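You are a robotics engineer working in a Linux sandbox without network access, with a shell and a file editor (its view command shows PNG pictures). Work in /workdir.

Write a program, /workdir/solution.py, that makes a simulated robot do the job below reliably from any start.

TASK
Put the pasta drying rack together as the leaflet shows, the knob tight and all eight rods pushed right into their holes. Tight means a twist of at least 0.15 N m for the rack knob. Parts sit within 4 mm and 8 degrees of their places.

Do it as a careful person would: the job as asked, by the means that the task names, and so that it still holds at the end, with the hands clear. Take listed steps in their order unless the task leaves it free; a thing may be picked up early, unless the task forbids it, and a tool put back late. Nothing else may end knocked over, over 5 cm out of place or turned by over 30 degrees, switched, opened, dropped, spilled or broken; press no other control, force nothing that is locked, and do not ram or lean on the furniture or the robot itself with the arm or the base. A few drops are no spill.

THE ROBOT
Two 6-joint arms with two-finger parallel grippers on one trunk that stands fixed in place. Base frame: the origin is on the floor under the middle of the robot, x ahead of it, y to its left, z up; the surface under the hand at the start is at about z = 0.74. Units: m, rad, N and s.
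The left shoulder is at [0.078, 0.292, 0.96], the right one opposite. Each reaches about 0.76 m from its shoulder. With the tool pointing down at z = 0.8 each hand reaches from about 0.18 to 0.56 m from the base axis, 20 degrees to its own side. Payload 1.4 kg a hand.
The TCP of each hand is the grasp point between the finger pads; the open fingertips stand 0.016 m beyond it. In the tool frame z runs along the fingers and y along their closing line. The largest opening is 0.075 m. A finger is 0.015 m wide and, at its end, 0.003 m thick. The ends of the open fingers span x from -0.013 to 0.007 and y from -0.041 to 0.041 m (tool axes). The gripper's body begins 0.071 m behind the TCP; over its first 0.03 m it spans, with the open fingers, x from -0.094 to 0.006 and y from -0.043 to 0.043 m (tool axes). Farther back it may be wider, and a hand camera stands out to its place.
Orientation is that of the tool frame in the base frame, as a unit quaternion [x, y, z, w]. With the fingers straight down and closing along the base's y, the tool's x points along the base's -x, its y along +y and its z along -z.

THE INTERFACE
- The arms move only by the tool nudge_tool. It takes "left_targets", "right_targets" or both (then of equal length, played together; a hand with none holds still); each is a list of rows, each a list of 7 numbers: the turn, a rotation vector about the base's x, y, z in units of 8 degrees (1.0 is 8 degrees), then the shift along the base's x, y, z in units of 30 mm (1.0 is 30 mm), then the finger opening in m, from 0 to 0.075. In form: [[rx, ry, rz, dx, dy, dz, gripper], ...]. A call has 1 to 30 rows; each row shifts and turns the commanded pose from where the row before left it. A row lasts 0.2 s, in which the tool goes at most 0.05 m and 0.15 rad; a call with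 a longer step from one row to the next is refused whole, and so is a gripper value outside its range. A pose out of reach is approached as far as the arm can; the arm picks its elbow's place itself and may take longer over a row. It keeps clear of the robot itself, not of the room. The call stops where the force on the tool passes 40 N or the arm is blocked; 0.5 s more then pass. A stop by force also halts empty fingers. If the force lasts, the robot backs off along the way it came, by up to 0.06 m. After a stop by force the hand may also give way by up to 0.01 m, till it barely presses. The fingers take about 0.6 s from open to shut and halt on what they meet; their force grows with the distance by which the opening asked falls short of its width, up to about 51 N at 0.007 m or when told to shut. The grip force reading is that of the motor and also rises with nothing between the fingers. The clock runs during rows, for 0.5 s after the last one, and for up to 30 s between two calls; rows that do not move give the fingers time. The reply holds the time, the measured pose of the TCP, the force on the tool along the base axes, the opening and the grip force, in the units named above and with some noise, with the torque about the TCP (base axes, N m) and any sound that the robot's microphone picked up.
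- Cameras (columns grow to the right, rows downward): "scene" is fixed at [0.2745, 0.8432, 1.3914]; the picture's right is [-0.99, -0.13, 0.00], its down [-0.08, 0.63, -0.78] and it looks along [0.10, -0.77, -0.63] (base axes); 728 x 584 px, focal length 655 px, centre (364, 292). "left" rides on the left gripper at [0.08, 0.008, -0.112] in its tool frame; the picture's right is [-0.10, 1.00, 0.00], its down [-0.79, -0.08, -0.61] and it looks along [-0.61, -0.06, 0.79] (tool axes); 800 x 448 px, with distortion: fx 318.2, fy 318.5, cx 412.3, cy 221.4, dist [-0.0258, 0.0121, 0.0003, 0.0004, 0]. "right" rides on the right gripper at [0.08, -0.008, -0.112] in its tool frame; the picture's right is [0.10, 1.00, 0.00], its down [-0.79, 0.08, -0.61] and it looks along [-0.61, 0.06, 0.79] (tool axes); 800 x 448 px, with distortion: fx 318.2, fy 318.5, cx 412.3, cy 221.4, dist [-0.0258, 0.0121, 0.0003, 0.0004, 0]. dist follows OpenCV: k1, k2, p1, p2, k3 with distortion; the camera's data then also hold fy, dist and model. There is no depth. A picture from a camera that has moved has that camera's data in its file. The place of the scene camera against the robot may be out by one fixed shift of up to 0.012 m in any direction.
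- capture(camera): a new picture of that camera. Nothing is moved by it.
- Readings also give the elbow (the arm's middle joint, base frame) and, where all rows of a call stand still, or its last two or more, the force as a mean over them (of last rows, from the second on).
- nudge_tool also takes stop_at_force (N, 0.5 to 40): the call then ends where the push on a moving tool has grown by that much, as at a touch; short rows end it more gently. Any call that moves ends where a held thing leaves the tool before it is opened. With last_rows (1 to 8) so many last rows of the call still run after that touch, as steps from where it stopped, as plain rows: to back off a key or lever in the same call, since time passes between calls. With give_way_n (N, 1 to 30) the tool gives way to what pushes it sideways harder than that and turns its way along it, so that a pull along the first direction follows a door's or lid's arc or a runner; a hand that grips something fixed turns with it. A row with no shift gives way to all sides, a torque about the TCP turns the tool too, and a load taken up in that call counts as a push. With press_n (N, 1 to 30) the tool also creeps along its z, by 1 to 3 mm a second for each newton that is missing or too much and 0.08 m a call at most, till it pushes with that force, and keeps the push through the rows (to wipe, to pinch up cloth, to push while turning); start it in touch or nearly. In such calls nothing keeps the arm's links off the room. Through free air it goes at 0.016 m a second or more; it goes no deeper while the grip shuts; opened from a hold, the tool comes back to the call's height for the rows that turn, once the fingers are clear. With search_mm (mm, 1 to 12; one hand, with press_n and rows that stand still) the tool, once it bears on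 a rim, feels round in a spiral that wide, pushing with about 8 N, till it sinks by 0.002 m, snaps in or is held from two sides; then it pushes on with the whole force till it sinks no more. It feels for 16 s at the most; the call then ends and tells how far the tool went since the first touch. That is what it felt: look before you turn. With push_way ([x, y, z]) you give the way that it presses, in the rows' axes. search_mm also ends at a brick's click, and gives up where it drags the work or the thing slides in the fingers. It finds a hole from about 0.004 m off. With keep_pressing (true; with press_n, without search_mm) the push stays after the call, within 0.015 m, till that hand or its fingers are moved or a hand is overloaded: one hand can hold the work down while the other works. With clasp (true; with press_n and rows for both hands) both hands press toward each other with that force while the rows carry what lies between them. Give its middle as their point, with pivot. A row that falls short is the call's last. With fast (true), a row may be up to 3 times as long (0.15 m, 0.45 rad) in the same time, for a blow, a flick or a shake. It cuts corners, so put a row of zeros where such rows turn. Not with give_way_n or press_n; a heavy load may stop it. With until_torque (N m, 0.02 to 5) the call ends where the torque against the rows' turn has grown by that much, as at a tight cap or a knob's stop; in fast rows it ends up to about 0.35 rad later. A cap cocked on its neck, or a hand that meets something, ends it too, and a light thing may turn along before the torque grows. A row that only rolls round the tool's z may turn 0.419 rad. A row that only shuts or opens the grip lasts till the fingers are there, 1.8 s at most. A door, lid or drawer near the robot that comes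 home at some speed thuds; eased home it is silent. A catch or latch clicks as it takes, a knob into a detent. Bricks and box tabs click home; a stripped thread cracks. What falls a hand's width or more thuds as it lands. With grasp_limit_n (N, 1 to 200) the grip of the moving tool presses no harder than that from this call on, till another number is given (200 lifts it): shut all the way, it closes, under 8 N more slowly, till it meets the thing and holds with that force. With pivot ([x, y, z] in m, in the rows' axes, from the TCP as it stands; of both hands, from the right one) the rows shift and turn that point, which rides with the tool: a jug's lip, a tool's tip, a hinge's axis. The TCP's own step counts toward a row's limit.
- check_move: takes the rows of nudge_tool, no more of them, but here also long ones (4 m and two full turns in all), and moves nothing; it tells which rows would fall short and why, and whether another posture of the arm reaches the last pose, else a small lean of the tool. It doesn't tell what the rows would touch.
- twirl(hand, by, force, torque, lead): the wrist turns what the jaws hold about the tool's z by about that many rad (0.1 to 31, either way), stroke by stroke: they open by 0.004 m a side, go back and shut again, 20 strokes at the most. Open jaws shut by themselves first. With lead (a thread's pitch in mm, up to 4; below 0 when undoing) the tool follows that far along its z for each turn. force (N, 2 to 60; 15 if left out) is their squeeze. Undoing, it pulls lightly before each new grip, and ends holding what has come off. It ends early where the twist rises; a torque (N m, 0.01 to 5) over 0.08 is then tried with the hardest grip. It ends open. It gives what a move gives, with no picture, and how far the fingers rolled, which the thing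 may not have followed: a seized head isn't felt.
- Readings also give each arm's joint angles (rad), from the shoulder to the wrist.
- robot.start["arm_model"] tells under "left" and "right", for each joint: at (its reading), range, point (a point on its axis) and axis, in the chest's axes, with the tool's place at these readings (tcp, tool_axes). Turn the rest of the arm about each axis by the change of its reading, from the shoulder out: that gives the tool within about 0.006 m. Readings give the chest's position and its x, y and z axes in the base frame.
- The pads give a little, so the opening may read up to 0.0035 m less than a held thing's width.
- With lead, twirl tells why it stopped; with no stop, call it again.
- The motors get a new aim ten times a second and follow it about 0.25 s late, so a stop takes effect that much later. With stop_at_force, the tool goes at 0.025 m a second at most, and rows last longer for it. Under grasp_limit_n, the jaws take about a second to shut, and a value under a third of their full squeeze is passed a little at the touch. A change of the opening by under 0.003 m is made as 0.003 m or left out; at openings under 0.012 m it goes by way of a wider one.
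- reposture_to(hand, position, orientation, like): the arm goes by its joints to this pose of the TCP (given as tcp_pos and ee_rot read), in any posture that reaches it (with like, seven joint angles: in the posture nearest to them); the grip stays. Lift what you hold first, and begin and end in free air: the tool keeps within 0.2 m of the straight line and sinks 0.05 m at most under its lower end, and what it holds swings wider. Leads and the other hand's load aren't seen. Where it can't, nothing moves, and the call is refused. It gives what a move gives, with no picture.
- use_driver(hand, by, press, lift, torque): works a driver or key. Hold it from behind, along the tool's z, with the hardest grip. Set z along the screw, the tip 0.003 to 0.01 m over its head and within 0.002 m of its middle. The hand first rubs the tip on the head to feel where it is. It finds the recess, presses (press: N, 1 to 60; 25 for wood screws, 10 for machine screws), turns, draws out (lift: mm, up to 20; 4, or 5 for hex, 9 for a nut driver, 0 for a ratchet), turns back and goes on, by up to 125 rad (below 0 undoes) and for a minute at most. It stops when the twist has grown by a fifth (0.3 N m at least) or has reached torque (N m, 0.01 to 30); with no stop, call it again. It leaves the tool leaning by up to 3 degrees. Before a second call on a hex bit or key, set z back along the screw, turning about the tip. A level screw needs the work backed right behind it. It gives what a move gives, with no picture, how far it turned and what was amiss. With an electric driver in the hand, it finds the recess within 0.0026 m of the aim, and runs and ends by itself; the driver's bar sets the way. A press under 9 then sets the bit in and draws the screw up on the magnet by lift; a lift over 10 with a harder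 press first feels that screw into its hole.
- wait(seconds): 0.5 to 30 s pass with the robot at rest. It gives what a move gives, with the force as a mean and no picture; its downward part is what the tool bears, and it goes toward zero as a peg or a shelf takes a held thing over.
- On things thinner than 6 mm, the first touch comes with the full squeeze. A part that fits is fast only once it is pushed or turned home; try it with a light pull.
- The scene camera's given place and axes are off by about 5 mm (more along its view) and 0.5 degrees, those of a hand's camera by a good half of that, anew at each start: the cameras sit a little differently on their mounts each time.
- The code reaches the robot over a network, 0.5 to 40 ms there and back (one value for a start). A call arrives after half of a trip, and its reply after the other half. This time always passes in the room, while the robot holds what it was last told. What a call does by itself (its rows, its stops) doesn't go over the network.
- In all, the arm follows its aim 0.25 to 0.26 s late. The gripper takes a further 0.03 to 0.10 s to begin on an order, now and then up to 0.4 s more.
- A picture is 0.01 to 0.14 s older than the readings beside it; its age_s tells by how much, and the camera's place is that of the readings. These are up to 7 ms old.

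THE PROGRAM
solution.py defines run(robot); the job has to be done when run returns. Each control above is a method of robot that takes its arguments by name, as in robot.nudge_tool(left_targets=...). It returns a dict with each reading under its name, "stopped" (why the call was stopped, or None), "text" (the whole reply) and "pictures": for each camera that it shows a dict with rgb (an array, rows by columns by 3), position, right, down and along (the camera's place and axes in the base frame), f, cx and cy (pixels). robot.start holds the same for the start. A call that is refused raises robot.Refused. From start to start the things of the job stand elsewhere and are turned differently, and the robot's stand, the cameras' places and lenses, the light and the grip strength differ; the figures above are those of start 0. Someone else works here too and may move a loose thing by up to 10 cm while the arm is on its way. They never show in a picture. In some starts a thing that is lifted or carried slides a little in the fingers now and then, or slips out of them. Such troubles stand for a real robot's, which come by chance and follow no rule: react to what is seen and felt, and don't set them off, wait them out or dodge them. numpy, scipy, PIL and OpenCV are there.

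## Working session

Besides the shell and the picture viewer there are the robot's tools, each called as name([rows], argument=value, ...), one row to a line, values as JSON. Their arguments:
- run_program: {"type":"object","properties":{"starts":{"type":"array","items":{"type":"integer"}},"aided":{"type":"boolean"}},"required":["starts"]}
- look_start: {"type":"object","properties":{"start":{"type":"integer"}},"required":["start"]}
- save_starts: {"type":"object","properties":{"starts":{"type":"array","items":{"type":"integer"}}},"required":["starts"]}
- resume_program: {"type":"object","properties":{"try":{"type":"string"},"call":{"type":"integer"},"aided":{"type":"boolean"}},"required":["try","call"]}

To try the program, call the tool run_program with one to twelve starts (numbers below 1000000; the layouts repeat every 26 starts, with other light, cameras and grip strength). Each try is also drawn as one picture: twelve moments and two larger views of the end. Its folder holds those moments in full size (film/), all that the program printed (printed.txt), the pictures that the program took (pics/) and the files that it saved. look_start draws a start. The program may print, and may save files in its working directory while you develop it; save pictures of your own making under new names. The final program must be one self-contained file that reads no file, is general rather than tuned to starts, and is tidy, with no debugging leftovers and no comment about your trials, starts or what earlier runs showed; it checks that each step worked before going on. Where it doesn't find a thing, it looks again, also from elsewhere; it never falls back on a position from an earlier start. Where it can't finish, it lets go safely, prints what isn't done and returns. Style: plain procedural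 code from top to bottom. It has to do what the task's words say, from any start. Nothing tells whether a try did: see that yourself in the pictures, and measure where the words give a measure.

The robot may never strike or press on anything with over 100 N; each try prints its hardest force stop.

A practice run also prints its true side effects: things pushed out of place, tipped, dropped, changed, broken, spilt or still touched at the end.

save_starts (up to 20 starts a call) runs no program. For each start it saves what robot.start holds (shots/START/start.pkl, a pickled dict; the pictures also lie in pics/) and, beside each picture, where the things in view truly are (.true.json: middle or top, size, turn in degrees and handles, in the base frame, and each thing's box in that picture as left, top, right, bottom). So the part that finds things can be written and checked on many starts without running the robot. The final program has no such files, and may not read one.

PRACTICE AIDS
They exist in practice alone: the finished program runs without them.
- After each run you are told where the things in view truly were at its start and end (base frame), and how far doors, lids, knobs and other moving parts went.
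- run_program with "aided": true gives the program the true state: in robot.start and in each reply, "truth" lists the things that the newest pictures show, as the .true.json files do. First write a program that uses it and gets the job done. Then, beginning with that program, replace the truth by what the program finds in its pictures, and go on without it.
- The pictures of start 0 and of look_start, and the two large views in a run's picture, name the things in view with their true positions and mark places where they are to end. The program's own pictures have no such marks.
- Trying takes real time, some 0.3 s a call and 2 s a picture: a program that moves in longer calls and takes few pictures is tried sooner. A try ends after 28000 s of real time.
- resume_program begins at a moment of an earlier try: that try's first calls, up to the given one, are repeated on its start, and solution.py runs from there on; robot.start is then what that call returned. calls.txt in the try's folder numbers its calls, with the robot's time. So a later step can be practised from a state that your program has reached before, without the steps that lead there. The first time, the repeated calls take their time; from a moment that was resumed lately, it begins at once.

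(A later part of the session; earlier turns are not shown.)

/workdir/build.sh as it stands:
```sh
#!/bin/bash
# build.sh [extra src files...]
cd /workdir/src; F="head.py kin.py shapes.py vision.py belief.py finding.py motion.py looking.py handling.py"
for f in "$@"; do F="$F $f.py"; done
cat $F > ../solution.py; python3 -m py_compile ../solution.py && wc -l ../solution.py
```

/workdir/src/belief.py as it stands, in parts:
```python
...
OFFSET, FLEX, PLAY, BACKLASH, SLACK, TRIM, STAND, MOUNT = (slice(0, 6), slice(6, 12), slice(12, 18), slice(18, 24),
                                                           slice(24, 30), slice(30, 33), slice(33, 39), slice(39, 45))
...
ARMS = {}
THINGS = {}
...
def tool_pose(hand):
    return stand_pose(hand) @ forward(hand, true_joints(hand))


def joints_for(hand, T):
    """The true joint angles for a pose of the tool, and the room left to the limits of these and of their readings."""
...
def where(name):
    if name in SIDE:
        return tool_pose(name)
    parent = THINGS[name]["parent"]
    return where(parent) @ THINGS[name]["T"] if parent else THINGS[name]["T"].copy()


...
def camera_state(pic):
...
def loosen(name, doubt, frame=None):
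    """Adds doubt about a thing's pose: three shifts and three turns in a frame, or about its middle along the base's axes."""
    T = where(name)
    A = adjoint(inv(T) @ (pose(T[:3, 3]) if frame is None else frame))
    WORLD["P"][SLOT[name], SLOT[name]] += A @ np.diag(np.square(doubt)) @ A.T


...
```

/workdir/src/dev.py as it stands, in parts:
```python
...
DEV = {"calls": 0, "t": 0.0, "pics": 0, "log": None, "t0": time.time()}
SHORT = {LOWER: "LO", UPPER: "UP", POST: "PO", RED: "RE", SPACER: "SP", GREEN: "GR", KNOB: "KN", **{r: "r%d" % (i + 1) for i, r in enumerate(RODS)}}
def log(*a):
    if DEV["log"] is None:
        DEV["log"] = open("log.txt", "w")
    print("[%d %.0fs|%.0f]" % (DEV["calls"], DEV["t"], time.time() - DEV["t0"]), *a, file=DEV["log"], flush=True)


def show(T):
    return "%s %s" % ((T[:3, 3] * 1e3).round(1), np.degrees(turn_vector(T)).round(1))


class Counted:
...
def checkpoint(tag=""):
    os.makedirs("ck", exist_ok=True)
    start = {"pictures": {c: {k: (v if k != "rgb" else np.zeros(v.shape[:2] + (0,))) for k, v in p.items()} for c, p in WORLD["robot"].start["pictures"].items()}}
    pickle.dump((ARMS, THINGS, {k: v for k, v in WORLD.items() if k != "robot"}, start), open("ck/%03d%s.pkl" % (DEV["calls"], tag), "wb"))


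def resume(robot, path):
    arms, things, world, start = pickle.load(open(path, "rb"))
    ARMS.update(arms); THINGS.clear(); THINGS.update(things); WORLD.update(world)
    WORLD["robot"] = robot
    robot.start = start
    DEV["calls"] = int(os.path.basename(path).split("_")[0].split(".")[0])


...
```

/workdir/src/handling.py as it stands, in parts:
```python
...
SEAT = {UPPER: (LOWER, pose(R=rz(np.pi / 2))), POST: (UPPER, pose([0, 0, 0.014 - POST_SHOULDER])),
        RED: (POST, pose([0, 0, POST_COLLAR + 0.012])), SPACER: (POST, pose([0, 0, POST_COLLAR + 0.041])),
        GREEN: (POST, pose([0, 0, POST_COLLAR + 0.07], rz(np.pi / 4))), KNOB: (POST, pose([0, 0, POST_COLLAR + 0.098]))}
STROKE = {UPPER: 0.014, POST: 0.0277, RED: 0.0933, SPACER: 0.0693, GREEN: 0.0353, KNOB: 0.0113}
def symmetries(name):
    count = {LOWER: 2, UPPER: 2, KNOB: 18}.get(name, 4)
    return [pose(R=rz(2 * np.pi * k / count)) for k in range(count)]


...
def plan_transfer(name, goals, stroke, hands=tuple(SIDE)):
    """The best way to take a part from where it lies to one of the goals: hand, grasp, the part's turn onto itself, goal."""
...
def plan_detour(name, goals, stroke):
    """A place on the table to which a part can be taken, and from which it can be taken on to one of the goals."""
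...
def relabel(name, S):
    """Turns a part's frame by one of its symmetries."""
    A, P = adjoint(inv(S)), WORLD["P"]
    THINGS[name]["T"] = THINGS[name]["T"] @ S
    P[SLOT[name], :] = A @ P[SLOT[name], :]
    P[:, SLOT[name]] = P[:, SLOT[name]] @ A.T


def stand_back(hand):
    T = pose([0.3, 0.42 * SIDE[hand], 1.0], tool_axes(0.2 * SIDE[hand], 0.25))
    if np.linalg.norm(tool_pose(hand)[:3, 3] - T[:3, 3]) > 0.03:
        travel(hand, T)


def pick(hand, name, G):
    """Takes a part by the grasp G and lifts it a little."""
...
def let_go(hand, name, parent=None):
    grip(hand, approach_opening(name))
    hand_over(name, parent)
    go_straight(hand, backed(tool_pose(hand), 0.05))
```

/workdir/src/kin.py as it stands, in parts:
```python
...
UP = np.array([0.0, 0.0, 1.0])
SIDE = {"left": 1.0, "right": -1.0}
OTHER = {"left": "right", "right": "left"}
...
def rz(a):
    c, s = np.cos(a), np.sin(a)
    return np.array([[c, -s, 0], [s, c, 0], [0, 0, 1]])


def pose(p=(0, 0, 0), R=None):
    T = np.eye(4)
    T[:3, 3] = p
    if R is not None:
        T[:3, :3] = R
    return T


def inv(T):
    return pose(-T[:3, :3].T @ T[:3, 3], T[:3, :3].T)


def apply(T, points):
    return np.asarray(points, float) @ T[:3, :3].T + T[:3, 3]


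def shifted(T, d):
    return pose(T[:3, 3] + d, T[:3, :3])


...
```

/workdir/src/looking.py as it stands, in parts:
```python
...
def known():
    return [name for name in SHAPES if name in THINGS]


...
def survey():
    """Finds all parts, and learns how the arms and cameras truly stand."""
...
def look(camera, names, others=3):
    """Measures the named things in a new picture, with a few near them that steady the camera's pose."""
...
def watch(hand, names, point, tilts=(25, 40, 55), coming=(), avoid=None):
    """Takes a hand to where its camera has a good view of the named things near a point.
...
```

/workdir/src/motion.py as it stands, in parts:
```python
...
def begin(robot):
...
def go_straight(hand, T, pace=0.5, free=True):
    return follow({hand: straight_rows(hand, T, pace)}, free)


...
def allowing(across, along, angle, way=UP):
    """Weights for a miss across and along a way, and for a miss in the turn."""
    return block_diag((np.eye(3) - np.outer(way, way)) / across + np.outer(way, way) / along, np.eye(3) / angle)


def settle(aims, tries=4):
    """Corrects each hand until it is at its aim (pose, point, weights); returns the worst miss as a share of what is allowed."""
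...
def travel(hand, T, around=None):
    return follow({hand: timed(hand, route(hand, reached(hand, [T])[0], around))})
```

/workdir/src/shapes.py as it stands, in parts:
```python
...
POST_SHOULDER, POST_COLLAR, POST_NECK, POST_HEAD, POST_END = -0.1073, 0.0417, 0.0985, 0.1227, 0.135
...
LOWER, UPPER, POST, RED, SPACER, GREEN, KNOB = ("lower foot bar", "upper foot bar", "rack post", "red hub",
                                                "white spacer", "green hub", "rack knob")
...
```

```bash
cd /workdir; cat src/xlib.py src/x1.py src/x2.py src/x4.py tmp/lib.py
```

```text
def seat_pose(name, S, height):
    parent, seat = SEAT[name]
    return where(parent) @ pose([0,0,height]) @ seat @ S

def tool_for(name, T):
    return T @ inv(THINGS[name]['T'])

def rel(name,S):
    D=inv(seat_pose(name,S,0))@where(name)
    return show(D)

def bring(name):
    goals=[seat_pose(name,S,0) for S in symmetries(name)]
    t0=time.time(); plan=plan_transfer(name,goals,STROKE[name]); log('plan',time.time()-t0,plan and (plan[0],plan[1],show(plan[2])))
    if plan is None:
        t0=time.time(); T=plan_detour(name,goals,STROKE[name]); log('detour',time.time()-t0,show(T))
        shift(name,T)
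        plan=plan_transfer(name,goals,STROKE[name]); log('plan',time.time()-t0,plan and (plan[0],plan[1],show(plan[2])))
    _,hand,G,S,goal=plan
    relabel(name,S); S=inv(seat_pose(name,np.eye(4),0))@goal
    stand_back(OTHER[hand]); pick(hand,name,G)
    look(hand,[name]); log('in hand',show(THINGS[name]['T']@G))
    travel(hand,tool_for(name,seat_pose(name,S,STROKE[name]+0.018)))
    return hand,S

def align(hand,name,S,height,tip):
    ref=[SEAT[name][0]]+([LOWER] if name==POST else [])
    def loose():
        loosen(name,[.001,.0002,.001,.003,.01,.003],tool_pose(hand))
    loose(); look(hand,[name]+ref); log('own',rel(name,S))
    point=apply(where(name),tip)
    coming=[joints_for(hand,tool_for(name,seat_pose(name,S,0)))[0]]
    watch(OTHER[hand],[name]+ref[:1],point,coming=coming,avoid=camera_state({'camera':hand})[0][:3,3])
    look(OTHER[hand],[name]+ref); log('other',rel(name,S))
    go_straight(hand,tool_for(name,seat_pose(name,S,height)),0.2); log('low',rel(name,S))
    for k in range(1):
        settle({hand:(tool_for(name,seat_pose(name,S,height)),apply(THINGS[name]['T'],tip),allowing(0.0005,0.0015,0.01))}); log('settled',rel(name,S))
        look(OTHER[hand],[name]+ref); log('other',rel(name,S))
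        look(hand,[name]+ref); log('own',rel(name,S))

def descend(hand,name,S,h0,h1,step):
    last=ARMS[hand]['q']; pull=None
    Q=reached(hand,[tool_for(name,seat_pose(name,S,h)) for h in np.arange(h0-step/2,h1-1e-6,-step/2)])
    aims,pull=leading_aims(hand,Q)
    for i in range(0,len(Q)-1,2):
        r=play({hand:aims[i:i+2]}); log('want %.1f'%(1e3*(h0-step*(i/2+1))),rel(name,S),r[hand+'_wrist_force'])


def shift(name,goal):
    plan=plan_transfer(name,[goal@S for S in symmetries(name)],0.02); log('plan',plan and (plan[0],plan[1],show(plan[2])))
    _,hand,G,S,goal=plan
    relabel(name,S); stand_back(OTHER[hand]); pick(hand,name,G)
    travel(hand,tool_for(name,shifted(goal,0.035*UP)))
    look(hand,[name]); log('in hand',show(THINGS[name]['T']@G))
    go_straight(hand,tool_for(name,shifted(goal,-0.001*UP)),0.25,False); log('put',show(inv(goal)@where(name)))
    let_go(hand,name); loosen(name,[.002,.002,.002,.02,.02,.02]); look(hand,[name]); log('lies',show(inv(goal)@where(name))); checkpoint()

def report():
    for n in known(): log(SHORT[n], show(where(n)))
    for h in SIDE: log(h, 'off', ARMS[h]['errors'][OFFSET]*1e3, 'stand', ARMS[h]['errors'][STAND]*1e3, 'mount', ARMS[h]['errors'][MOUNT]*1e3, 'lag', ARMS[h]['lag'].T.round(4).ravel()*1e3)

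def carry_to(hand,name,goal):
    travel(hand, goal @ inv(THINGS[name]['T']))

def run(robot):
    robot=Counted(robot)
    begin(robot)
    survey(); report(); checkpoint()
    # move green hub out of the way, then lower bar
    for name,goal in ((GREEN,pose([0.30,-0.38,0.752],rz(-.3))),(LOWER,pose([0.415,0.03,0.754],rz(np.radians(45))))):
        t0=time.time(); plan=plan_transfer(name,[goal@S for S in symmetries(name)],0.02); log('plan',time.time()-t0,plan and (plan[0],plan[1],show(plan[2])))
        _,hand,G,S,goal=plan
        relabel(name,S); stand_back(OTHER[hand]); pick(hand,name,G)
        look(hand,[name]); log('in hand',show(THINGS[name]['T']@G))
        carry_to(hand,name,shifted(goal,0.035*UP))
        go_straight(hand,shifted(goal,-0.001*UP)@inv(THINGS[name]['T']),0.25,False); log('put',show(inv(goal)@where(name)))
        let_go(hand,name); loosen(name,[.002,.002,.002,.02,.02,.02]); look(hand,[name]); log('lies',show(inv(goal)@where(name))); checkpoint()
    report()

def seat_pose(name, S, height):
    parent, seat = SEAT[name]
    return where(parent) @ pose([0,0,height]) @ seat @ S

def tool_for(name, T):
    return T @ inv(THINGS[name]['T'])

def rel(name,S):
    D=inv(seat_pose(name,S,0))@where(name)
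    return show(D)

def bring(name):
    goals=[seat_pose(name,S,0) for S in symmetries(name)]
    t0=time.time(); plan=plan_transfer(name,goals,STROKE[name]); log('plan',time.time()-t0,plan and (plan[0],plan[1],show(plan[2])))
    _,hand,G,S,goal=plan
    relabel(name,S); S=inv(seat_pose(name,np.eye(4),0))@goal
    stand_back(OTHER[hand]); pick(hand,name,G)
    look(hand,[name]); log('in hand',show(THINGS[name]['T']@G))
    travel(hand,tool_for(name,seat_pose(name,S,STROKE[name]+0.018)))
    return hand,S

def align(hand,name,S,height,tip):
    ref=[SEAT[name][0]]+([LOWER] if name==POST else [])
    def loose():
        loosen(name,[.001,.0002,.001,.003,.01,.003],tool_pose(hand)[:3,:3])
    loose(); look(hand,[name]+ref); log('own',rel(name,S))
    point=apply(where(name),tip)
    coming=[rough_joints(hand,tool_for(name,seat_pose(name,S,0)))[0]]
    watch(OTHER[hand],[name]+ref[:1],point,coming=coming,avoid=camera_state({'camera':hand})[0][:3,3])
    look(OTHER[hand],[name]+ref); log('other',rel(name,S))
    go_straight(hand,tool_for(name,seat_pose(name,S,height)),0.2); log('low',rel(name,S))
    for k in range(2):
        settle({hand:(tool_for(name,seat_pose(name,S,height)),apply(THINGS[name]['T'],tip),allowing(0.0005,0.0015,0.01))}); log('settled',rel(name,S))
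        look(OTHER[hand],[name]+ref); log('other',rel(name,S))
        look(hand,[name]+ref); log('own',rel(name,S))

def descend(hand,name,S,h0,h1,step):
    last=ARMS[hand]['q']; pull=None
    Q=reached(hand,[tool_for(name,seat_pose(name,S,h)) for h in np.arange(h0-step/2,h1-1e-6,-step/2)])
    aims,pull=leading_aims(hand,Q)
    for i in range(0,len(Q)-1,2):
        r=play({hand:aims[i:i+2]}); log('want %.1f'%(1e3*(h0-step*(i/2+1))),rel(name,S),r[hand+'_wrist_force'])

def run(robot):
    robot=Counted(robot)
    resume(robot,'/workdir/runs/006_start0/ck/036.pkl')
    name=UPPER
    hand,S=bring(name)
    align(hand,name,S,STROKE[name]+0.003,np.zeros(3)); checkpoint()
    descend(hand,name,S,STROKE[name]+0.003,-0.012,0.004)
    look(OTHER[hand],[name,LOWER]); log('other',rel(name,S))
    go_straight(hand,tool_pose(hand),free=False)
    let_go(hand,name); loosen(name,[.002,.002,.002,.02,.02,.02]); loosen(LOWER,[.002,.002,0,0,0,.02]); look(hand,[name,LOWER]); log('lies',rel(name,S)); checkpoint()
def wobble():
    loosen(LOWER,[.002,.002,0,0,0,.01]); loosen(POST,[.0002,.0002,.0002,.012,.012,.012],pose(apply(where(POST),[0,0,-.12])))

def lower(hand,name,S,h):
    go_straight(hand,tool_for(name,seat_pose(name,S,h)),0.1,False); log('want %.1f'%(h*1e3),rel(name,S),DEV['reply'][hand+'_wrist_force'])

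def run(robot):
    robot=Counted(robot)
    resume(robot,'/workdir/runs/010_start0/ck/118.pkl')
    T=where(POST); S=min(symmetries(POST),key=lambda S:np.linalg.norm(turn_vector(inv(seat_pose(POST,S,0))@T)))
    put(POST,SEAT[POST][1]@S,[0]*6,UPPER); wobble(); loosen(LOWER,[.008,.008,0,0,0,.03])
    look('right',[POST,UPPER,LOWER]); log(show(where(LOWER)),rel(POST,S))
    for name in (RED,SPACER,GREEN):
        hand,S=bring(name)
        head=STROKE[name]-0.0123
        align(hand,name,S,head+0.003,np.array([0,0,-0.012])); checkpoint()
        for h in [head-0.005]+([head-0.0242+0.003,head-0.0242-0.005,head-0.0242-0.02] if name!=GREEN else [])+[0.0]:
            lower(hand,name,S,h)
            if (inv(seat_pose(name,S,h))@where(name))[2,3]>0.003:
                wobble(); look(OTHER[hand],[name,POST]); look(hand,[name,POST]); log('stuck',rel(name,S)); checkpoint(); return
        let_go(hand,name,POST); wobble(); loosen(name,[.001,.001,.003,.02,.02,.02]); look(OTHER[hand],[name,POST]); log('lies',rel(name,S)); look(hand,[name,POST]); log('lies',rel(name,S)); checkpoint()
import pickle,json,time,sys,types
for f in ('head','kin','shapes','vision','belief','finding','motion','looking','handling'): exec(compile(open(f'/workdir/src/{f}.py').read(),f,'exec'))
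np.set_printoptions(precision=3,suppress=True,linewidth=200)
def true_pose(t):
    y=np.radians(t['yaw'])
    if t['name']=='rack post': R=rz(y)@rx(-np.pi/2)
    elif t['name']=='drying rod': R=rz(y)@ry(np.pi/2)
    else: R=rz(y)
    return pose(t['centre'],R)
def draw(pic,Ss,sc=1):
    im=cv2.resize(pic['rgb'],None,fx=sc,fy=sc,interpolation=cv2.INTER_CUBIC)
    for S in Ss:
        for i,(u,v) in enumerate(S['uv']):
            cv2.circle(im,(int(round(((u+.5)*sc-.5)*4)),int(round(((v+.5)*sc-.5)*4))),3,(0,255,255),-1,cv2.LINE_AA,2)
    return im
def save(f,im): cv2.imwrite('/workdir/tmp/'+f,im[...,::-1])
def load_truth(s):
    st=pickle.load(open(f'/workdir/shots/{s}/start.pkl','rb'));begin(types.SimpleNamespace(start=st))
    TR={}
    for c in('scene','left','right'):
        for t in json.load(open(f'/workdir/shots/{s}/pics/000_{c}.true.json'))['things']: TR[(t['name'],tuple(t['centre']))]=t
    for t in TR.values():
        if t['name'] in SHAPES: enter(t['name'],true_pose(t))
    for side in (1,-1):
        rods=[t for t in TR.values() if t['name']=='drying rod' and t['centre'][1]*side>0]
        assert len(rods)==4
        rest=pose([*np.mean([t['centre'] for t in rods],0)[:2],TABLE],rz(np.radians(rods[0]['yaw'])))
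        for rod,o in zip(RODS[4*len(WORLD['rests']):],ROD_ROW): enter(rod,rest@pose([0,o,ROD_ON_REST],ry(np.pi/2)))
        WORLD['rests'].append(rest)
    return st,TR
def load_ck(path):
    arms,things,world,start=pickle.load(open(path,'rb'))
    ARMS.update(arms);THINGS.clear();THINGS.update(things);WORLD.update(world);WORLD['robot']=types.SimpleNamespace(start=start)
def load_pic(f):
    p=json.load(open(f+'.json')); p['rgb']=cv2.imread(f+'.png')[...,::-1].copy()
    return develop(p,f.split('_')[-1])
def free_fit(p,camera,C0=None,doubt=(.006,.02)):
    """true camera pose for a picture with things fixed"""
    saved=snapshot(); P=WORLD['P']; 
    if C0 is not None:
        M=inv(ARMS[camera]['mount'])@inv(tool_pose(camera))@C0
        e=ARMS[camera]['errors'].copy(); e[MOUNT]=np.concatenate([M[:3,3],turn_vector(M)]); ARMS[camera]['errors']=e
    pic=develop(p,camera); i=np.arange(SIZE)[SLOT[camera]][MOUNT]
    for k in range(2):
        WORLD['P']=np.zeros((SIZE,SIZE)); WORLD['P'][i,i]=np.array([doubt[0]]*3+[doubt[1]]*3)**2
        sc,_=fit_picture(pic,[n for n in THINGS if n in SHAPES and n not in RODS])
    C=camera_state(pic)[0]; restore(saved); WORLD['P']=P
    return C,sc
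```

View /workdir/start0/pics/000_scene.png

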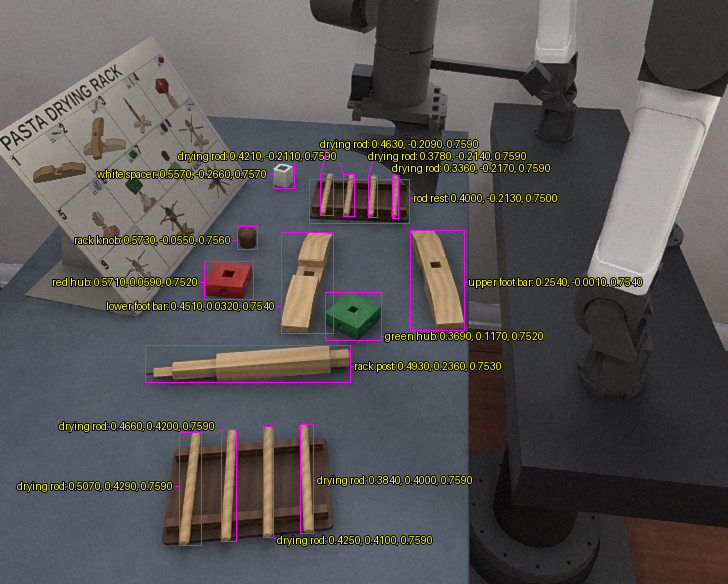

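```bash
cd /workdir; ls runs/010_start0 runs/010_start0/film; cat shots/0/pics/000_scene.true.json | python3 -c "
import json,sys
for t in json.load(sys.stdin)['things']: print({k:v for k,v in t.items() if k!='box'})"; cat runs/010_start0/log.txt | cut -c1-200 | tail -60
```

```text
runs/010_start0:
calls.txt
ck
film
film.png
log.txt
ov
pics
printed.txt
solution.py

runs/010_start0/film:
00_95s.png
01_101s.png
02_101s.png
03_107s.png
04_112s.png
05_119s.png
06_119s.png
07_126s.png
08_133s.png
09_141s.png
10_141s.png
11_147s.png
{'name': 'lower foot bar', 'centre': [0.451, 0.032, 0.754], 'size': [0.24, 0.04, 0.028], 'yaw': -89.0, 'tilt': 0, 'foot_top_z': [0.74, 0.768]}
{'name': 'upper foot bar', 'centre': [0.254, -0.001, 0.754], 'size': [0.24, 0.04, 0.028], 'yaw': 103.0, 'tilt': 0, 'foot_top_z': [0.74, 0.768]}
{'name': 'rack post', 'centre': [0.493, 0.236, 0.753], 'size': [0.026, 0.026, 0.27], 'yaw': -76.0, 'tilt': 90, 'foot_top_z': [0.74, 0.766]}
{'name': 'red hub', 'centre': [0.571, 0.059, 0.752], 'size': [0.059, 0.059, 0.024], 'yaw': -180.0, 'tilt': 0, 'foot_top_z': [0.74, 0.764]}
{'name': 'white spacer', 'centre': [0.557, -0.266, 0.757], 'size': [0.028, 0.028, 0.034], 'yaw': 160.0, 'tilt': 0, 'foot_top_z': [0.74, 0.774]}
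{'name': 'green hub', 'centre': [0.369, 0.117, 0.752], 'size': [0.059, 0.059, 0.024], 'yaw': 152.0, 'tilt': 0, 'foot_top_z': [0.74, 0.764]}
{'name': 'drying rod', 'centre': [0.384, 0.4, 0.759], 'size': [0.14, 0.01, 0.01], 'yaw': -77.0, 'tilt': 5, 'foot_top_z': [0.754, 0.764]}
{'name': 'drying rod', 'centre': [0.425, 0.41, 0.759], 'size': [0.14, 0.01, 0.01], 'yaw': -77.0, 'tilt': 5, 'foot_top_z': [0.754, 0.764]}
{'name': 'drying rod', 'centre': [0.466, 0.42, 0.759], 'size': [0.14, 0.01, 0.01], 'yaw': -77.0, 'tilt': 5, 'foot_top_z': [0.754, 0.764]}
{'name': 'drying rod', 'centre': [0.507, 0.429, 0.759], 'size': [0.14, 0.01, 0.01], 'yaw': -77.0, 'tilt': 5, 'foot_top_z': [0.754, 0.764]}
{'name': 'drying rod', 'centre': [0.336, -0.217, 0.759], 'size': [0.14, 0.01, 0.01], 'yaw': -86.0, 'tilt': 5, 'foot_top_z': [0.754, 0.764]}
{'name': 'drying rod', 'centre': [0.378, -0.214, 0.759], 'size': [0.14, 0.01, 0.01], 'yaw': -86.0, 'tilt': 5, 'foot_top_z': [0.754, 0.764]}
{'name': 'drying rod', 'centre': [0.421, -0.211, 0.759], 'size': [0.14, 0.01, 0.01], 'yaw': -86.0, 'tilt': 5, 'foot_top_z': [0.754, 0.764]}
{'name': 'drying rod', 'centre': [0.463, -0.209, 0.759], 'size': [0.14, 0.01, 0.01], 'yaw': -86.0, 'tilt': 5, 'foot_top_z': [0.754, 0.764]}
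{'name': 'rack knob', 'centre': [0.573, -0.055, 0.756], 'size': [0.032, 0.031, 0.032], 'yaw': -94.0, 'tilt': 0, 'foot_top_z': [0.74, 0.772]}
{'name': 'rod rest', 'centre': [0.4, -0.213, 0.75], 'size': [0.12, 0.18, 0.02], 'yaw': -86.0, 'tilt': 0, 'foot_top_z': [0.74, 0.76]}
[73 0s|1] plan 0.10848402976989746 None
[73 0s|3] detour 1.9002227783203125 [415.2 250.2 753. ] [-14.9  89.1  14.9]
[73 0s|3] plan (np.float64(0.44919637455541817), 'left', '[-7.  0.  5.] [ 0. 85.  0.]')
[73 0s|3] route right to [ 292. -428. 1000.] 0.0s 54 gap 30
[74 101s|6] route left to [493. 240. 817.] 0.1s 42 gap 26
[76 104s|9] measure left 0.1s PO 0.94/0.5 r7 0.86/0.8 LO 0.92/0.8 r6 0.91/0.8
[78 107s|12] settle ['left'] [np.float64(0.2)] -> 0.2 in 0 [-0.1  0.1 -0.1]
[80 109s|14] route left to [412. 250. 796.] 0.0s 21 gap 33
[82 110s|17] measure left 0.1s PO 0.88/1.1 r8 0.89/0.9 r7 0.89/0.8 LO 0.98/0.5
[82 110s|17] in hand [ 0.8  0.6 -1. ] [-0. -0.  0.]
[83 112s|19] put [-0.3  1.6 -2. ] [-0.3  0.3  0.3]
[86 115s|22] measure left 0.1s PO 0.95/1.1 r8 0.85/0.3 r7 0.84/0.3 UP 0.85/0.3
[86 115s|22] lies [-1.6  1.6 -1.7] [-0.4  0.2  0.2]
[86 115s|22] plan 21.6896710395813 (np.float64(0.4037618864823425), 'left', '[-7.3  0.   5. ] [  0. 100.   0.]')
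[86 115s|22] route left to [419. 252. 822.] 0.0s 19 gap 26
[88 116s|24] measure left 0.1s PO 0.95/1.0 r8 0.90/1.5 r7 0.93/1.4 r6 0.90/1.4
[90 119s|27] settle ['left'] [np.float64(0.7)] -> 0.7 in 0 [ 0.5 -0.9 -0.1]
[93 122s|30] measure left 0.1s PO 0.83/2.5 r8 0.90/0.4 r7 0.92/0.5 r6 0.80/0.6
[93 122s|30] in hand [-0.6  0.9 -0.5] [ 0.2 -0.5 -0.2]
[93 122s|31] route left to [416.  33. 909.] 0.3s 70 gap 19
[95 126s|37] measure left 0.0s PO 0.51/0.0
[95 126s|37] own [-2.1 -0.2 40.1] [-0.6  1.1 -0.1]
[95 126s|37] route right to [372. -12. 849.] 0.0s 57 gap 25
[97 130s|43] measure right 0.1s PO 0.96/4.3 UP 0.96/0.5 LO 0.96/0.6 KN 0.65/0.7 RE 0.96/0.7 r8 0.88/0.9
[97 130s|43] other [ 1.   0.3 43.2] [-0.8  0.7 -0.5]
[98 131s|44] low [ 0.  -0.2 30.6] [-0.   0.1  0. ]
[99 132s|44] settle ['left'] [np.float64(1.1)] -> 0.9 in 1 [0.4 0.1 0.1]
[99 132s|44] settled [-0.  -0.1 30.6] [-0.   0.1  0.1]
[100 132s|45] measure right 0.1s PO 0.90/0.6 UP 0.95/0.1 LO 0.97/0.0 KN 0.70/0.1 RE 0.94/0.0 r8 0.82/0.1
[100 132s|45] other [ 0.2 -0.4 31. ] [-0.1  0.1  0. ]
[101 132s|47] measure left 0.0s PO 0.50/0.0 GR 0.51/0.0
[101 132s|47] own [ 0.2 -0.4 31. ] [-0.1  0.1  0. ]
[102 133s|48] want 26.7 [-0.  -0.3 26.7] [ 0.   0.1 -0.1] [-0.3, -0.7, 1.5]
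[103 134s|49] want 22.7 [ 0.5 -0.5 23.7] [ 0.1 -0.2 -0.2] [0.4, -0.6, 0.6]
[104 135s|50] want 18.7 [ 0.4 -0.8 20. ] [ 0.1 -0.2 -0.3] [0.3, -1.3, 1.5]
[105 136s|51] want 14.7 [ 0.6 -0.7 15.1] [ 0.  -0.1 -0.3] [-0.4, -1.3, 0.9]
[106 137s|52] want 10.7 [ 0.1 -0.8 12. ] [ 0.1 -0.3 -0.3] [0.5, -0.9, 1.2]
[107 138s|54] want 6.7 [ 0.4 -0.8 11.7] [ 0.2 -0.9 -0.3] [-2.9, 1.3, 4.3]
[108 139s|55] want 2.7 [ 1.4 -0.6 11.3] [ 0.3 -1.5 -0.3] [-1.6, 1.7, 3.5]
[109 140s|57] want -1.3 [ 2.8 -0.5 11.1] [ 0.5 -2.3 -0.4] [-2.7, 1.3, 3.6]
[110 141s|58] want -5.3 [ 3.9 -0.7 11. ] [ 0.6 -3.1 -0.5] [-2.2, 0.4, 4.6]
[111 142s|59] want -9.3 [ 4.8 -0.8 10.7] [ 0.6 -3.7 -0.6] [-3.0, 2.4, 4.9]
[112 143s|61] want -13.3 [ 6.1 -0.7 10.4] [ 0.8 -4.7 -0.6] [-4.9, 2.7, 7.2]
[113 143s|62] measure right 0.2s PO 0.43/0.0 UP 0.37/0.1 LO 0.24/0.1 KN 0.56/0.1 RE 0.95/0.1 r8 0.86/0.1
[113 143s|62] other [ 6.1 -0.7 10.4] [ 0.8 -4.7 -0.6]
[117 146s|66] measure right 0.2s PO 0.33/0.0 UP 0.49/0.1 LO 0.24/0.1 KN 0.64/0.2 RE 0.95/0.1 r8 0.85/0.1
[117 146s|66] lies [ 6.9 -1.1 13.3] [ 0.9 -5.4 -0.7]
[118 146s|67] measure left 0.0s PO 0.41/0.0
[118 146s|67] lies [ 6.9 -1.1 13.3] [ 0.9 -5.4 -0.7]
```

```bash
cd /workdir; cat > src/xlib.py <<'E'
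def seat_pose(name, S, height):
    parent, seat = SEAT[name]
    return where(parent) @ pose([0,0,height]) @ seat @ S

def tool_for(name, T):
    return T @ inv(THINGS[name]['T'])

def rel(name,S):
    D=inv(seat_pose(name,S,0))@where(name)
    return show(D)

def bring(name):
    goals=[seat_pose(name,S,0) for S in symmetries(name)]
    t0=time.time(); plan=plan_transfer(name,goals,STROKE[name]); log('plan',time.time()-t0,plan and (plan[0],plan[1],show(plan[2])))
    if plan is None:
        t0=time.time(); T=plan_detour(name,goals,STROKE[name]); log('detour',time.time()-t0,show(T))
        shift(name,T)
        plan=plan_transfer(name,goals,STROKE[name]); log('plan',time.time()-t0,plan and (plan[0],plan[1],show(plan[2])))
    _,hand,G,S,goal=plan
    relabel(name,S); S=inv(seat_pose(name,np.eye(4),0))@goal
    stand_back(OTHER[hand]); pick(hand,name,G)
    look(hand,[name]); log('in hand',show(THINGS[name]['T']@G))
    travel(hand,tool_for(name,seat_pose(name,S,STROKE[name]+0.018)))
    return hand,S

def align(hand,name,S,height,tip):
    ref=[SEAT[name][0]]+([LOWER] if name==POST else [])
    def loose():
        loosen(name,[.001,.0002,.001,.003,.01,.003],tool_pose(hand))
    loose(); look(hand,[name]+ref); log('own',rel(name,S))
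    point=apply(where(name),tip)
    coming=[joints_for(hand,tool_for(name,seat_pose(name,S,0)))[0]]
    watch(OTHER[hand],[name]+ref[:1],point,coming=coming,avoid=camera_state({'camera':hand})[0][:3,3])
    look(OTHER[hand],[name]+ref); log('other',rel(name,S))
    go_straight(hand,tool_for(name,seat_pose(name,S,height)),0.2); log('low',rel(name,S))
    for k in range(1):
        settle({hand:(tool_for(name,seat_pose(name,S,height)),apply(THINGS[name]['T'],tip),allowing(0.0005,0.0015,0.01))}); log('settled',rel(name,S))
        look(OTHER[hand],[name]+ref); log('other',rel(name,S))
        look(hand,[name]+ref); log('own',rel(name,S))

def lower(hand,name,S,h):
    go_straight(hand,tool_for(name,seat_pose(name,S,h)),0.1,False); log('want %.1f'%(h*1e3),rel(name,S),DEV['reply'][hand+'_wrist_force'])
    return (inv(seat_pose(name,S,h))@where(name))[2,3]

def wobble():
    loosen(LOWER,[.002,.002,0,0,0,.01]); loosen(POST,[.0002,.0002,.0002,.012,.012,.012],pose(apply(where(POST),[0,0,-.12])))

def shift(name,goal):
    plan=plan_transfer(name,[goal@S for S in symmetries(name)],0.02); log('plan',plan and (plan[0],plan[1],show(plan[2])))
    _,hand,G,S,goal=plan
    relabel(name,S); stand_back(OTHER[hand]); pick(hand,name,G)
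    travel(hand,tool_for(name,shifted(goal,0.035*UP)))
    look(hand,[name]); log('in hand',show(THINGS[name]['T']@G))
    go_straight(hand,tool_for(name,shifted(goal,-0.001*UP)),0.25,False); log('put',show(inv(goal)@where(name)))
    let_go(hand,name); loosen(name,[.002,.002,.002,.02,.02,.02]); look(hand,[name]); log('lies',show(inv(goal)@where(name))); checkpoint()

def report():
    for n in known(): log(SHORT[n], show(where(n)))
    for h in SIDE: log(h, 'off', ARMS[h]['errors'][OFFSET]*1e3, 'trim',ARMS[h]['errors'][TRIM]*1e3,'stand', ARMS[h]['errors'][STAND]*1e3, 'mount', ARMS[h]['errors'][MOUNT]*1e3, 'fr', ARMS[h]['friction']*1e3)
E
cat > src/x7.py <<'E'

def run(robot):
    robot=Counted(robot)
    begin(robot)
    survey(); report(); checkpoint()
    shift(GREEN,pose([0.30,-0.38,0.752],rz(-.3)))
    shift(LOWER,pose([0.40,0.03,0.754],rz(np.radians(45))))
    name=UPPER
    hand,S=bring(name)
    align(hand,name,S,STROKE[name]+0.003,np.zeros(3)); checkpoint()
    for h in (0.008,0.0): lower(hand,name,S,h)
    let_go(hand,name,LOWER); loosen(name,[.002,.002,.002,.02,.02,.02]); loosen(LOWER,[.002,.002,0,0,0,.02]); look(hand,[name,LOWER]); log('lies',rel(name,S)); checkpoint()
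    name=POST
    hand,S=bring(name)
    align(hand,name,S,STROKE[name]+0.003,np.array([0,0,-POST_END])); checkpoint()
    for h in (0.02,0.01,0.002):
        if lower(hand,name,S,h)>0.003: break
    let_go(hand,name,UPPER); loosen(name,[.001,.001,.005,.02,.02,.02],where(UPPER)); loosen(LOWER,[.002,.002,0,0,0,.02]); look(OTHER[hand],[name,UPPER,LOWER]); log('lies',rel(name,S)); checkpoint()
    report()
E
./build.sh dev xlib x7
```

```text
1811 ../solution.py
```

run_program(starts=[0])

```text
start 0: the program ran to its end; ended at 141 s after 96 calls; force stops 0; side effects: none; picture: runs/019_start0/film.png
truly, at the start (base frame, m): lower foot bar middle [0.451, 0.032, 0.754], turned -89.0 degrees; upper foot bar middle [0.254, -0.001, 0.754], turned 103.0 degrees; rack post middle [0.493, 0.236, 0.753], turned -76.0 degrees; red hub middle [0.571, 0.059, 0.752], turned -180.0 degrees; white spacer middle [0.557, -0.266, 0.757], turned 160.0 degrees; green hub middle [0.369, 0.117, 0.752], turned 152.0 degrees; drying rod middle [0.384, 0.4, 0.759], turned -77.0 degrees; drying rod middle [0.425, 0.41, 0.759], turned -77.0 degrees; drying rod middle [0.466, 0.42, 0.759], turned -77.0 degrees; drying rod middle [0.507, 0.429, 0.759], turned -77.0 degrees; drying rod middle [0.336, -0.217, 0.759], turned -86.0 degrees; drying rod middle [0.378, -0.214, 0.759], turned -86.0 degrees; drying rod middle [0.421, -0.211, 0.759], turned -86.0 degrees; drying rod middle [0.463, -0.209, 0.759], turned -86.0 degrees; rack knob middle [0.573, -0.055, 0.756], turned -94.0 degrees; rod rest middle [0.4, -0.213, 0.75], turned -86.0 degrees
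truly, at the end (base frame, m): lower foot bar middle [0.392, 0.024, 0.754], turned -135.0 degrees; upper foot bar middle [0.392, 0.024, 0.754], turned 135.0 degrees; rack post middle [0.392, 0.024, 0.876], turned -135.0 degrees; red hub middle [0.571, 0.059, 0.752], turned -180.0 degrees; white spacer middle [0.557, -0.266, 0.757], turned 160.0 degrees; green hub middle [0.29, -0.385, 0.752], turned 163.0 degrees; drying rod middle [0.384, 0.4, 0.759], turned -77.0 degrees; drying rod middle [0.425, 0.41, 0.759], turned -77.0 degrees; drying rod middle [0.466, 0.42, 0.759], turned -77.0 degrees; drying rod middle [0.507, 0.429, 0.759], turned -77.0 degrees; drying rod middle [0.336, -0.217, 0.759], turned -86.0 degrees; drying rod middle [0.378, -0.214, 0.759], turned -86.0 degrees; drying rod middle [0.421, -0.211, 0.759], turned -86.0 degrees; drying rod middle [0.463, -0.209, 0.759], turned -86.0 degrees; rack knob middle [0.573, -0.055, 0.756], turned -94.0 degrees; rod rest middle [0.4, -0.213, 0.75], turned -86.0 degrees
```

```bash
cd /workdir; cut -c1-190 runs/019_start0/log.txt | grep -v " route " | tail -75; ls runs/019_start0/ck | grep -v _m
```

```text
[25 45s|68] measure right 0.1s LO 0.95/0.1 KN 0.69/0.0 RE 0.96/0.1 UP 0.86/0.1
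[27 48s|70] settle ['right'] [np.float64(0.5)] -> 0.5 in 0 [ 0.  -0.7 -0.1]
[31 53s|76] measure right 0.2s LO 0.98/0.4 UP 0.97/0.2 r1 0.66/0.5 KN 0.84/0.6
[31 53s|76] in hand [ 1.1  0.5 -0.7] [-0.2  0.   0.2]
[32 55s|78] put [-0.5  0.5 -0.4] [-0.1  0.   0.2]
[35 57s|81] measure right 0.2s LO 0.93/1.6 UP 0.98/0.8 r2 0.76/1.0 r1 0.64/1.1
[35 57s|81] lies [-0.4  0.1 -0.2] [0.  0.2 0.1]
[35 57s|81] plan 0.15456199645996094 (np.float64(0.17166841889593792), 'left', '[-42.    0.    6.6] [  0. 159.   0.]')
[38 64s|86] measure left 0.2s UP 0.97/4.7 LO 0.95/4.8 r4 0.85/5.7 r3 0.82/5.7
[40 67s|88] settle ['left'] [np.float64(0.8)] -> 0.8 in 0 [ 1.  -0.2  0.6]
[43 70s|93] measure left 0.2s UP 0.95/1.3 LO 0.93/0.8 r4 0.75/0.6 KN 0.90/0.9
[43 70s|93] in hand [-0.9  1.2 -0.9] [ 0.4 -0.2  0.1]
[45 73s|97] measure left 0.1s UP 0.95/0.1 LO 0.97/1.0 RE 0.97/1.1 r4 0.91/1.1 GR 0.93/1.1
[45 73s|97] own [ 0.7 -0.9 33.5] [ 0.2 -0.4 -0.1]
[47 77s|102] measure right 0.2s UP 0.96/0.7 LO 0.80/0.7 KN 0.90/0.6 RE 0.86/0.7 PO 0.86/0.9
[47 77s|102] other [ 0.3 -0.7 32.2] [ 0.5 -0.2 -0. ]
[48 78s|103] low [-0.5  0.  16.6] [-0.1  0.3 -0.1]
[52 81s|107] settle ['left'] [np.float64(1.1)] -> 1.6 in 4 [-0.6  0.5 -0.3]
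[52 81s|107] settled [ 0.8  0.1 17.3] [-0.1 -0.1  0. ]
[53 81s|108] measure right 0.1s UP 0.98/0.6 LO 0.91/0.2 KN 0.89/0.2 RE 0.87/0.2 PO 0.90/0.2
[53 81s|108] other [ 0.5  0.2 16.9] [-0.1 -0.1  0.1]
[54 81s|109] measure left 0.1s UP 0.95/0.1 LO 0.92/0.1 RE 0.96/0.2 r4 0.92/0.2 GR 0.90/0.4
[54 81s|109] own [ 0.5  0.1 16.9] [-0.1 -0.   0. ]
[55 83s|111] want 8.0 [0.2 0.3 8.7] [ 0.  -0.2  0. ] [0.0, 0.3, -0.6]
[56 85s|113] want 0.0 [0.5 0.3 0.8] [ 0.  -0.2  0. ] [-0.2, 0.3, 1.3]
[59 87s|116] measure left 0.2s UP 0.95/2.1 LO 0.96/0.4 RE 0.97/0.4 KN 0.87/0.5 r4 0.89/0.5
[59 87s|116] lies [0.3 0.3 0.1] [-0.   0.1 -0. ]
[59 87s|116] plan 0.15456271171569824 None
[59 87s|120] detour 4.212087154388428 [353.1 245.3 753. ] [-19.5  88.5  19.5]
[59 87s|120] plan (np.float64(0.6561917350757862), 'left', '[ -7.   0. -12.] [ 0. 85.  0.]')
[62 98s|127] measure left 0.1s PO 0.94/0.8 r8 0.90/0.7 r7 0.90/0.7 LO 0.90/1.1
[64 101s|129] settle ['left'] [np.float64(0.6)] -> 0.6 in 0 [ 0.8 -0.1 -0.1]
[68 105s|135] measure left 0.2s PO 0.86/1.1 LO 0.92/0.8 UP 0.81/0.8 r8 0.76/0.9
[68 105s|135] in hand [ 0.7  0.5 -0.3] [-0.   0.4  0.1]
[69 107s|137] put [-0.8  0.8 -1.8] [-0.1  0.2  0.3]
[72 110s|139] measure left 0.1s PO 0.92/3.7 LO 0.98/0.9 UP 0.97/1.1 r8 0.79/0.6
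[72 110s|139] lies [-1.3  0.8 -1.9] [-0.2  0.1  0.2]
[72 110s|140] plan 23.70963430404663 (np.float64(0.43670279929423045), 'left', '[-7.5  0.   5. ] [  0. 105.   0.]')
[74 112s|142] measure left 0.1s PO 0.96/1.2 r8 0.89/1.9 UP 0.97/1.4 LO 0.99/1.4
[76 115s|144] settle ['left'] [np.float64(0.7)] -> 0.7 in 0 [-0.6  0.7 -0.6]
[79 118s|148] measure left 0.2s PO 0.52/0.2 r8 0.89/0.3 r7 0.86/0.4 UP 0.98/0.6
[79 118s|148] in hand [-0.7  1.4 -0.4] [-0.  -0.2 -0. ]
[81 123s|156] measure left 0.1s PO 0.57/0.0 SP 0.96/3.8 GR 0.94/2.9
[81 123s|156] own [-0.7  2.  42.8] [-0.1  1.   0.3]
[83 127s|162] measure right 0.3s PO 0.92/3.5 UP 0.97/0.3 LO 0.97/0.2 KN 0.90/0.3 RE 0.92/0.4 r8 0.83/0.7
[83 127s|162] other [ 2.   1.  43.7] [-0.4  0.8 -0.1]
[84 129s|165] low [ 0.3  0.3 28.3] [-0.3  0.5 -0. ]
[88 132s|169] settle ['left'] [np.float64(3.0)] -> 2.0 in 4 [0.9 0.3 0.6]
[88 132s|169] settled [-0.6 -0.2 30.1] [-0.1 -0.1  0.1]
[89 132s|170] measure right 0.1s PO 0.89/0.9 UP 0.95/0.1 LO 0.96/0.1 KN 0.91/0.1 RE 0.90/0.1 r8 0.85/0.2
[89 132s|170] other [-0.1 -0.8 30.2] [0.1 0.  0. ]
[90 132s|171] measure left 0.1s PO 0.69/1.8 r2 0.94/0.9 r1 0.93/1.0 SP 0.98/1.1
[90 132s|171] own [-0.6  0.2 30.1] [ 0.2  0.  -0.1]
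[91 135s|174] want 20.0 [-0.6  0.4 20. ] [ 0.2 -0.2  0. ] [1.0, 0.4, 1.9]
[92 136s|176] want 10.0 [-0.9  0.1 10.7] [ 0.1 -0.3  0.1] [-0.3, 0.6, 2.2]
[93 138s|177] want 2.0 [-0.1  0.1  1.9] [0.  0.1 0. ] [-0.5, 0.2, 1.6]
[96 140s|181] measure right 0.2s PO 0.96/6.1 UP 0.89/0.3 LO 0.96/0.4 KN 0.89/0.1 RE 0.92/0.1 r8 0.84/0.1
[96 140s|181] lies [1.  0.1 0.3] [-0.4  0.1 -0.3]
[96 140s|181] LO [400.   28.9 753.9] [-0.2  0.  45.4]
[96 140s|181] UP [400.3  29.1 753.7] [  0.   -0.  -44.6]
[96 140s|181] PO [399.7  26.7 875.2] [  0.6  -0.1 -44.7]
[96 140s|181] RE [579.7  64.2 751.9] [ 0.  -0.1  0.4]
[96 140s|181] SP [ 565.7 -261.   757. ] [-0.  -0.  71.4]
[96 140s|181] GR [ 298.7 -380.   751.9] [ 0.3 -0.  72.8]
[96 140s|181] KN [581.3 -50.2 756.1] [-0. -0.  0.]
[96 140s|181] r1 [ 472.1 -203.5  758.9] [-72.1  67.4  72.1]
[96 140s|181] r2 [ 430.1 -206.1  759. ] [-72.1  67.4  72.1]
[96 140s|181] r3 [ 387.3 -209.   759.1] [-72.1  67.4  72.1]
[96 140s|181] r4 [ 345.3 -211.9  759.2] [-72.   67.4  72.1]
[96 140s|181] r5 [515.3 434.6 759.3] [-78.9  62.5  78.9]
[96 140s|181] r6 [474.5 425.  759.2] [-79.   62.5  79. ]
[96 140s|181] r7 [432.7 415.1 759.2] [-78.9  62.5  78.9]
[96 140s|181] r8 [391.9 405.4 759.1] [-78.9  62.5  78.9]
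[96 140s|181] left off [ -4.02  12.     7.24 -85.28 -20.77  13.26] trim [-11.39   7.66   2.73] stand [  1.46  -0.05   0.13  -1.8  -15.7    0.42] mount [-2.1  -0.32  2.95 -5.16  5.2   6.04] f
[96 140s|181] right off [ -7.27  12.61  -3.86  32.78 -35.06 -71.82] trim [13.49  4.24 -1.81] stand [  2.13   0.37  -0.41  -2.06 -13.27  -0.93] mount [-1.17 -0.63 -6.75  0.79  2.8   2.24] fr 
010.pkl
023.pkl
035.pkl
054.pkl
059.pkl
072.pkl
090.pkl
096.pkl
```

```bash
cd /workdir; cat > src/x8.py <<'E'

def run(robot):
    robot=Counted(robot)
    resume(robot,'/workdir/runs/019_start0/ck/096.pkl')
    for name in (RED,SPACER,GREEN):
        hand,S=bring(name)
        head=STROKE[name]-0.0123
        align(hand,name,S,head+0.003,np.array([0,0,-0.012])); checkpoint()
        for h in [head-0.005]+([head-0.0242+0.003,head-0.0242-0.005,head-0.0242-0.02] if name!=GREEN else [])+[0.001]:
            if lower(hand,name,S,h)>0.003:
                wobble(); look(OTHER[hand],[name,POST]); look(hand,[name,POST]); log('stuck',rel(name,S)); checkpoint(); return
        let_go(hand,name,POST); wobble(); loosen(name,[.001,.001,.003,.02,.02,.02]); look(OTHER[hand],[name,POST]); log('lies',rel(name,S)); look(hand,[name,POST]); log('lies',rel(name,S)); checkpoint()
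E
./build.sh dev xlib x8
```

```text
1804 ../solution.py
```

resume_program(try="019_start0", call=96)

```text
start 0: the program ran to its end; ended at 216 s after 36 calls; force stops 0; side effects: pasta hub red is still touched; picture: runs/020_start0/film.png
truly, at the start (base frame, m): lower foot bar middle [0.451, 0.032, 0.754], turned -89.0 degrees; upper foot bar middle [0.254, -0.001, 0.754], turned 103.0 degrees; rack post middle [0.493, 0.236, 0.753], turned -76.0 degrees; red hub middle [0.571, 0.059, 0.752], turned -180.0 degrees; white spacer middle [0.557, -0.266, 0.757], turned 160.0 degrees; green hub middle [0.369, 0.117, 0.752], turned 152.0 degrees; drying rod middle [0.384, 0.4, 0.759], turned -77.0 degrees; drying rod middle [0.425, 0.41, 0.759], turned -77.0 degrees; drying rod middle [0.466, 0.42, 0.759], turned -77.0 degrees; drying rod middle [0.507, 0.429, 0.759], turned -77.0 degrees; drying rod middle [0.336, -0.217, 0.759], turned -86.0 degrees; drying rod middle [0.378, -0.214, 0.759], turned -86.0 degrees; drying rod middle [0.421, -0.211, 0.759], turned -86.0 degrees; drying rod middle [0.463, -0.209, 0.759], turned -86.0 degrees; rack knob middle [0.573, -0.055, 0.756], turned -94.0 degrees; rod rest middle [0.4, -0.213, 0.75], turned -86.0 degrees
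truly, at the end (base frame, m): lower foot bar middle [0.392, 0.024, 0.754], turned -135.0 degrees; upper foot bar middle [0.392, 0.024, 0.754], turned 135.0 degrees; rack post middle [0.394, 0.023, 0.876], turned -135.0 degrees; red hub middle [0.397, 0.022, 1.011], turned 135.0 degrees; white spacer middle [0.557, -0.266, 0.757], turned 160.0 degrees; green hub middle [0.29, -0.385, 0.752], turned 163.0 degrees; drying rod middle [0.384, 0.4, 0.759], turned -77.0 degrees; drying rod middle [0.425, 0.41, 0.759], turned -77.0 degrees; drying rod middle [0.466, 0.42, 0.759], turned -77.0 degrees; drying rod middle [0.507, 0.429, 0.759], turned -77.0 degrees; drying rod middle [0.336, -0.217, 0.759], turned -86.0 degrees; drying rod middle [0.378, -0.214, 0.759], turned -86.0 degrees; drying rod middle [0.421, -0.211, 0.759], turned -86.0 degrees; drying rod middle [0.463, -0.209, 0.759], turned -86.0 degrees; rack knob middle [0.573, -0.055, 0.756], turned -94.0 degrees; rod rest middle [0.4, -0.213, 0.75], turned -86.0 degrees
```

```bash
cd /workdir; cut -c1-190 runs/020_start0/log.txt | tail -75; ls runs/020_start0/ov
```

```text
[96 0s|120] plan 0.15821242332458496 None
[96 0s|147] detour 27.388919353485107 [526.4 177.9 752. ] [ 0.  0. 70.]
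[96 0s|147] plan (np.float64(3.7057602093022104), 'left', '[0.  0.  8.4] [  0. 152.   0.]')
[96 0s|147] route right to [ 298. -420.  997.] 0.0s 53 gap 59
[97 172s|167] route left to [550.  64. 801.] 0.4s 142 gap 4
[100 180s|174] measure left 0.1s RE 0.99/0.4 UP 0.95/0.3 KN 0.94/0.3
[103 183s|178] settle ['left'] [np.float64(1.7)] -> 0.7 in 1 [-0.6 -0.8 -0.4]
[105 186s|183] route left to [523. 179. 787.] 0.0s 32 gap 23
[107 189s|190] measure left 0.2s RE 0.80/2.1 UP 0.96/0.2 LO 0.96/0.3 KN 0.97/0.6
[107 189s|190] in hand [-1.1  0.5  0.7] [ 0.3  1.  -0.1]
[108 191s|193] put [0.4 0.7 0.2] [-0.1  0.1 -0.1]
[111 194s|196] measure left 0.1s RE 0.98/1.1 UP 0.95/0.5 LO 0.90/0.5 KN 0.92/0.6
[111 194s|196] lies [ 0.9  0.7 -0.5] [ 0.1 -0.2  0.1]
[111 194s|196] plan 76.92523550987244 (np.float64(0.2379529686878589), 'left', '[0.  0.  6.7] [  0. 132.   0.]')
[111 194s|197] route left to [484. 192. 788.] 0.1s 21 gap 21
[113 196s|200] measure left 0.1s RE 0.96/0.6 UP 0.93/1.0 LO 0.92/0.9 KN 0.98/1.2
[115 199s|203] settle ['left'] [np.float64(0.4)] -> 0.4 in 0 [-0.2  0.3 -0.2]
[118 202s|209] measure left 0.1s RE 0.85/0.7 UP 0.93/0.3 LO 0.94/0.3 KN 0.90/0.4
[118 202s|209] in hand [ 0.4  0.7 -0.8] [ 0.1  0.7 -0.5]
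[118 202s|210] route left to [ 398.   24. 1040.] 0.1s 46 gap 18
[120 205s|218] measure left 0.1s RE 0.86/0.1 PO 0.84/3.0 r2 0.93/1.6 r1 0.93/1.6 SP 0.98/1.8
[120 205s|218] own [  1.8  -6.1 114.6] [ 0.9 -0.2 -0.3]
[120 205s|219] route right to [ 348.  -84. 1158.] 0.0s 43 gap 43
[122 209s|227] measure right 0.1s RE 0.92/1.0 PO 0.82/0.8 r8 0.82/1.0 r7 0.81/1.0 r6 0.65/1.1
[122 209s|227] other [  1.5  -6.4 114.4] [ 0.8 -0.1 -0.5]
[123 211s|230] low [ 0.2 -2.2 84.9] [-0.1 -0.2 -0. ]
[127 214s|235] settle ['left'] [np.float64(4.5)] -> 1.7 in 4 [-0.3  0.2 -1.8]
[127 214s|235] settled [ 0.3  0.1 85.8] [-0.3 -0.4 -0.2]
[128 214s|236] measure right 0.0s RE 0.96/0.1 PO 0.80/0.1 r8 0.88/0.2
[128 214s|236] other [ 0.2  0.1 85.8] [-0.3 -0.5 -0.1]
[129 214s|237] measure left 0.1s RE 0.89/0.1 PO 0.86/0.4 r3 0.93/0.8 r2 0.92/0.8 r1 0.92/0.8
[129 214s|237] own [ 0.3  0.4 85.9] [-0.3 -0.5 -0. ]
[130 216s|239] want 76.0 [ 4.1  1.6 81.4] [ 0.2 -1.4  0.1] [-1.9, 1.5, 0.2]
[131 216s|240] measure right 0.1s RE 0.96/0.1 PO 0.88/2.2 r8 0.87/0.1
[132 216s|241] measure left 0.1s RE 0.87/0.0 PO 0.93/0.4 r3 0.93/0.6 r2 0.93/0.6 r1 0.91/0.6
[132 216s|242] stuck [ 0.1  1.1 81.5] [ 0.2 -2.2  0.4]
100_left.jpg
107_left.jpg
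111_left.jpg
113_left.jpg
118_left.jpg
120_left.jpg
122_right.jpg
128_right.jpg
129_left.jpg
131_right.jpg
132_left.jpg
```

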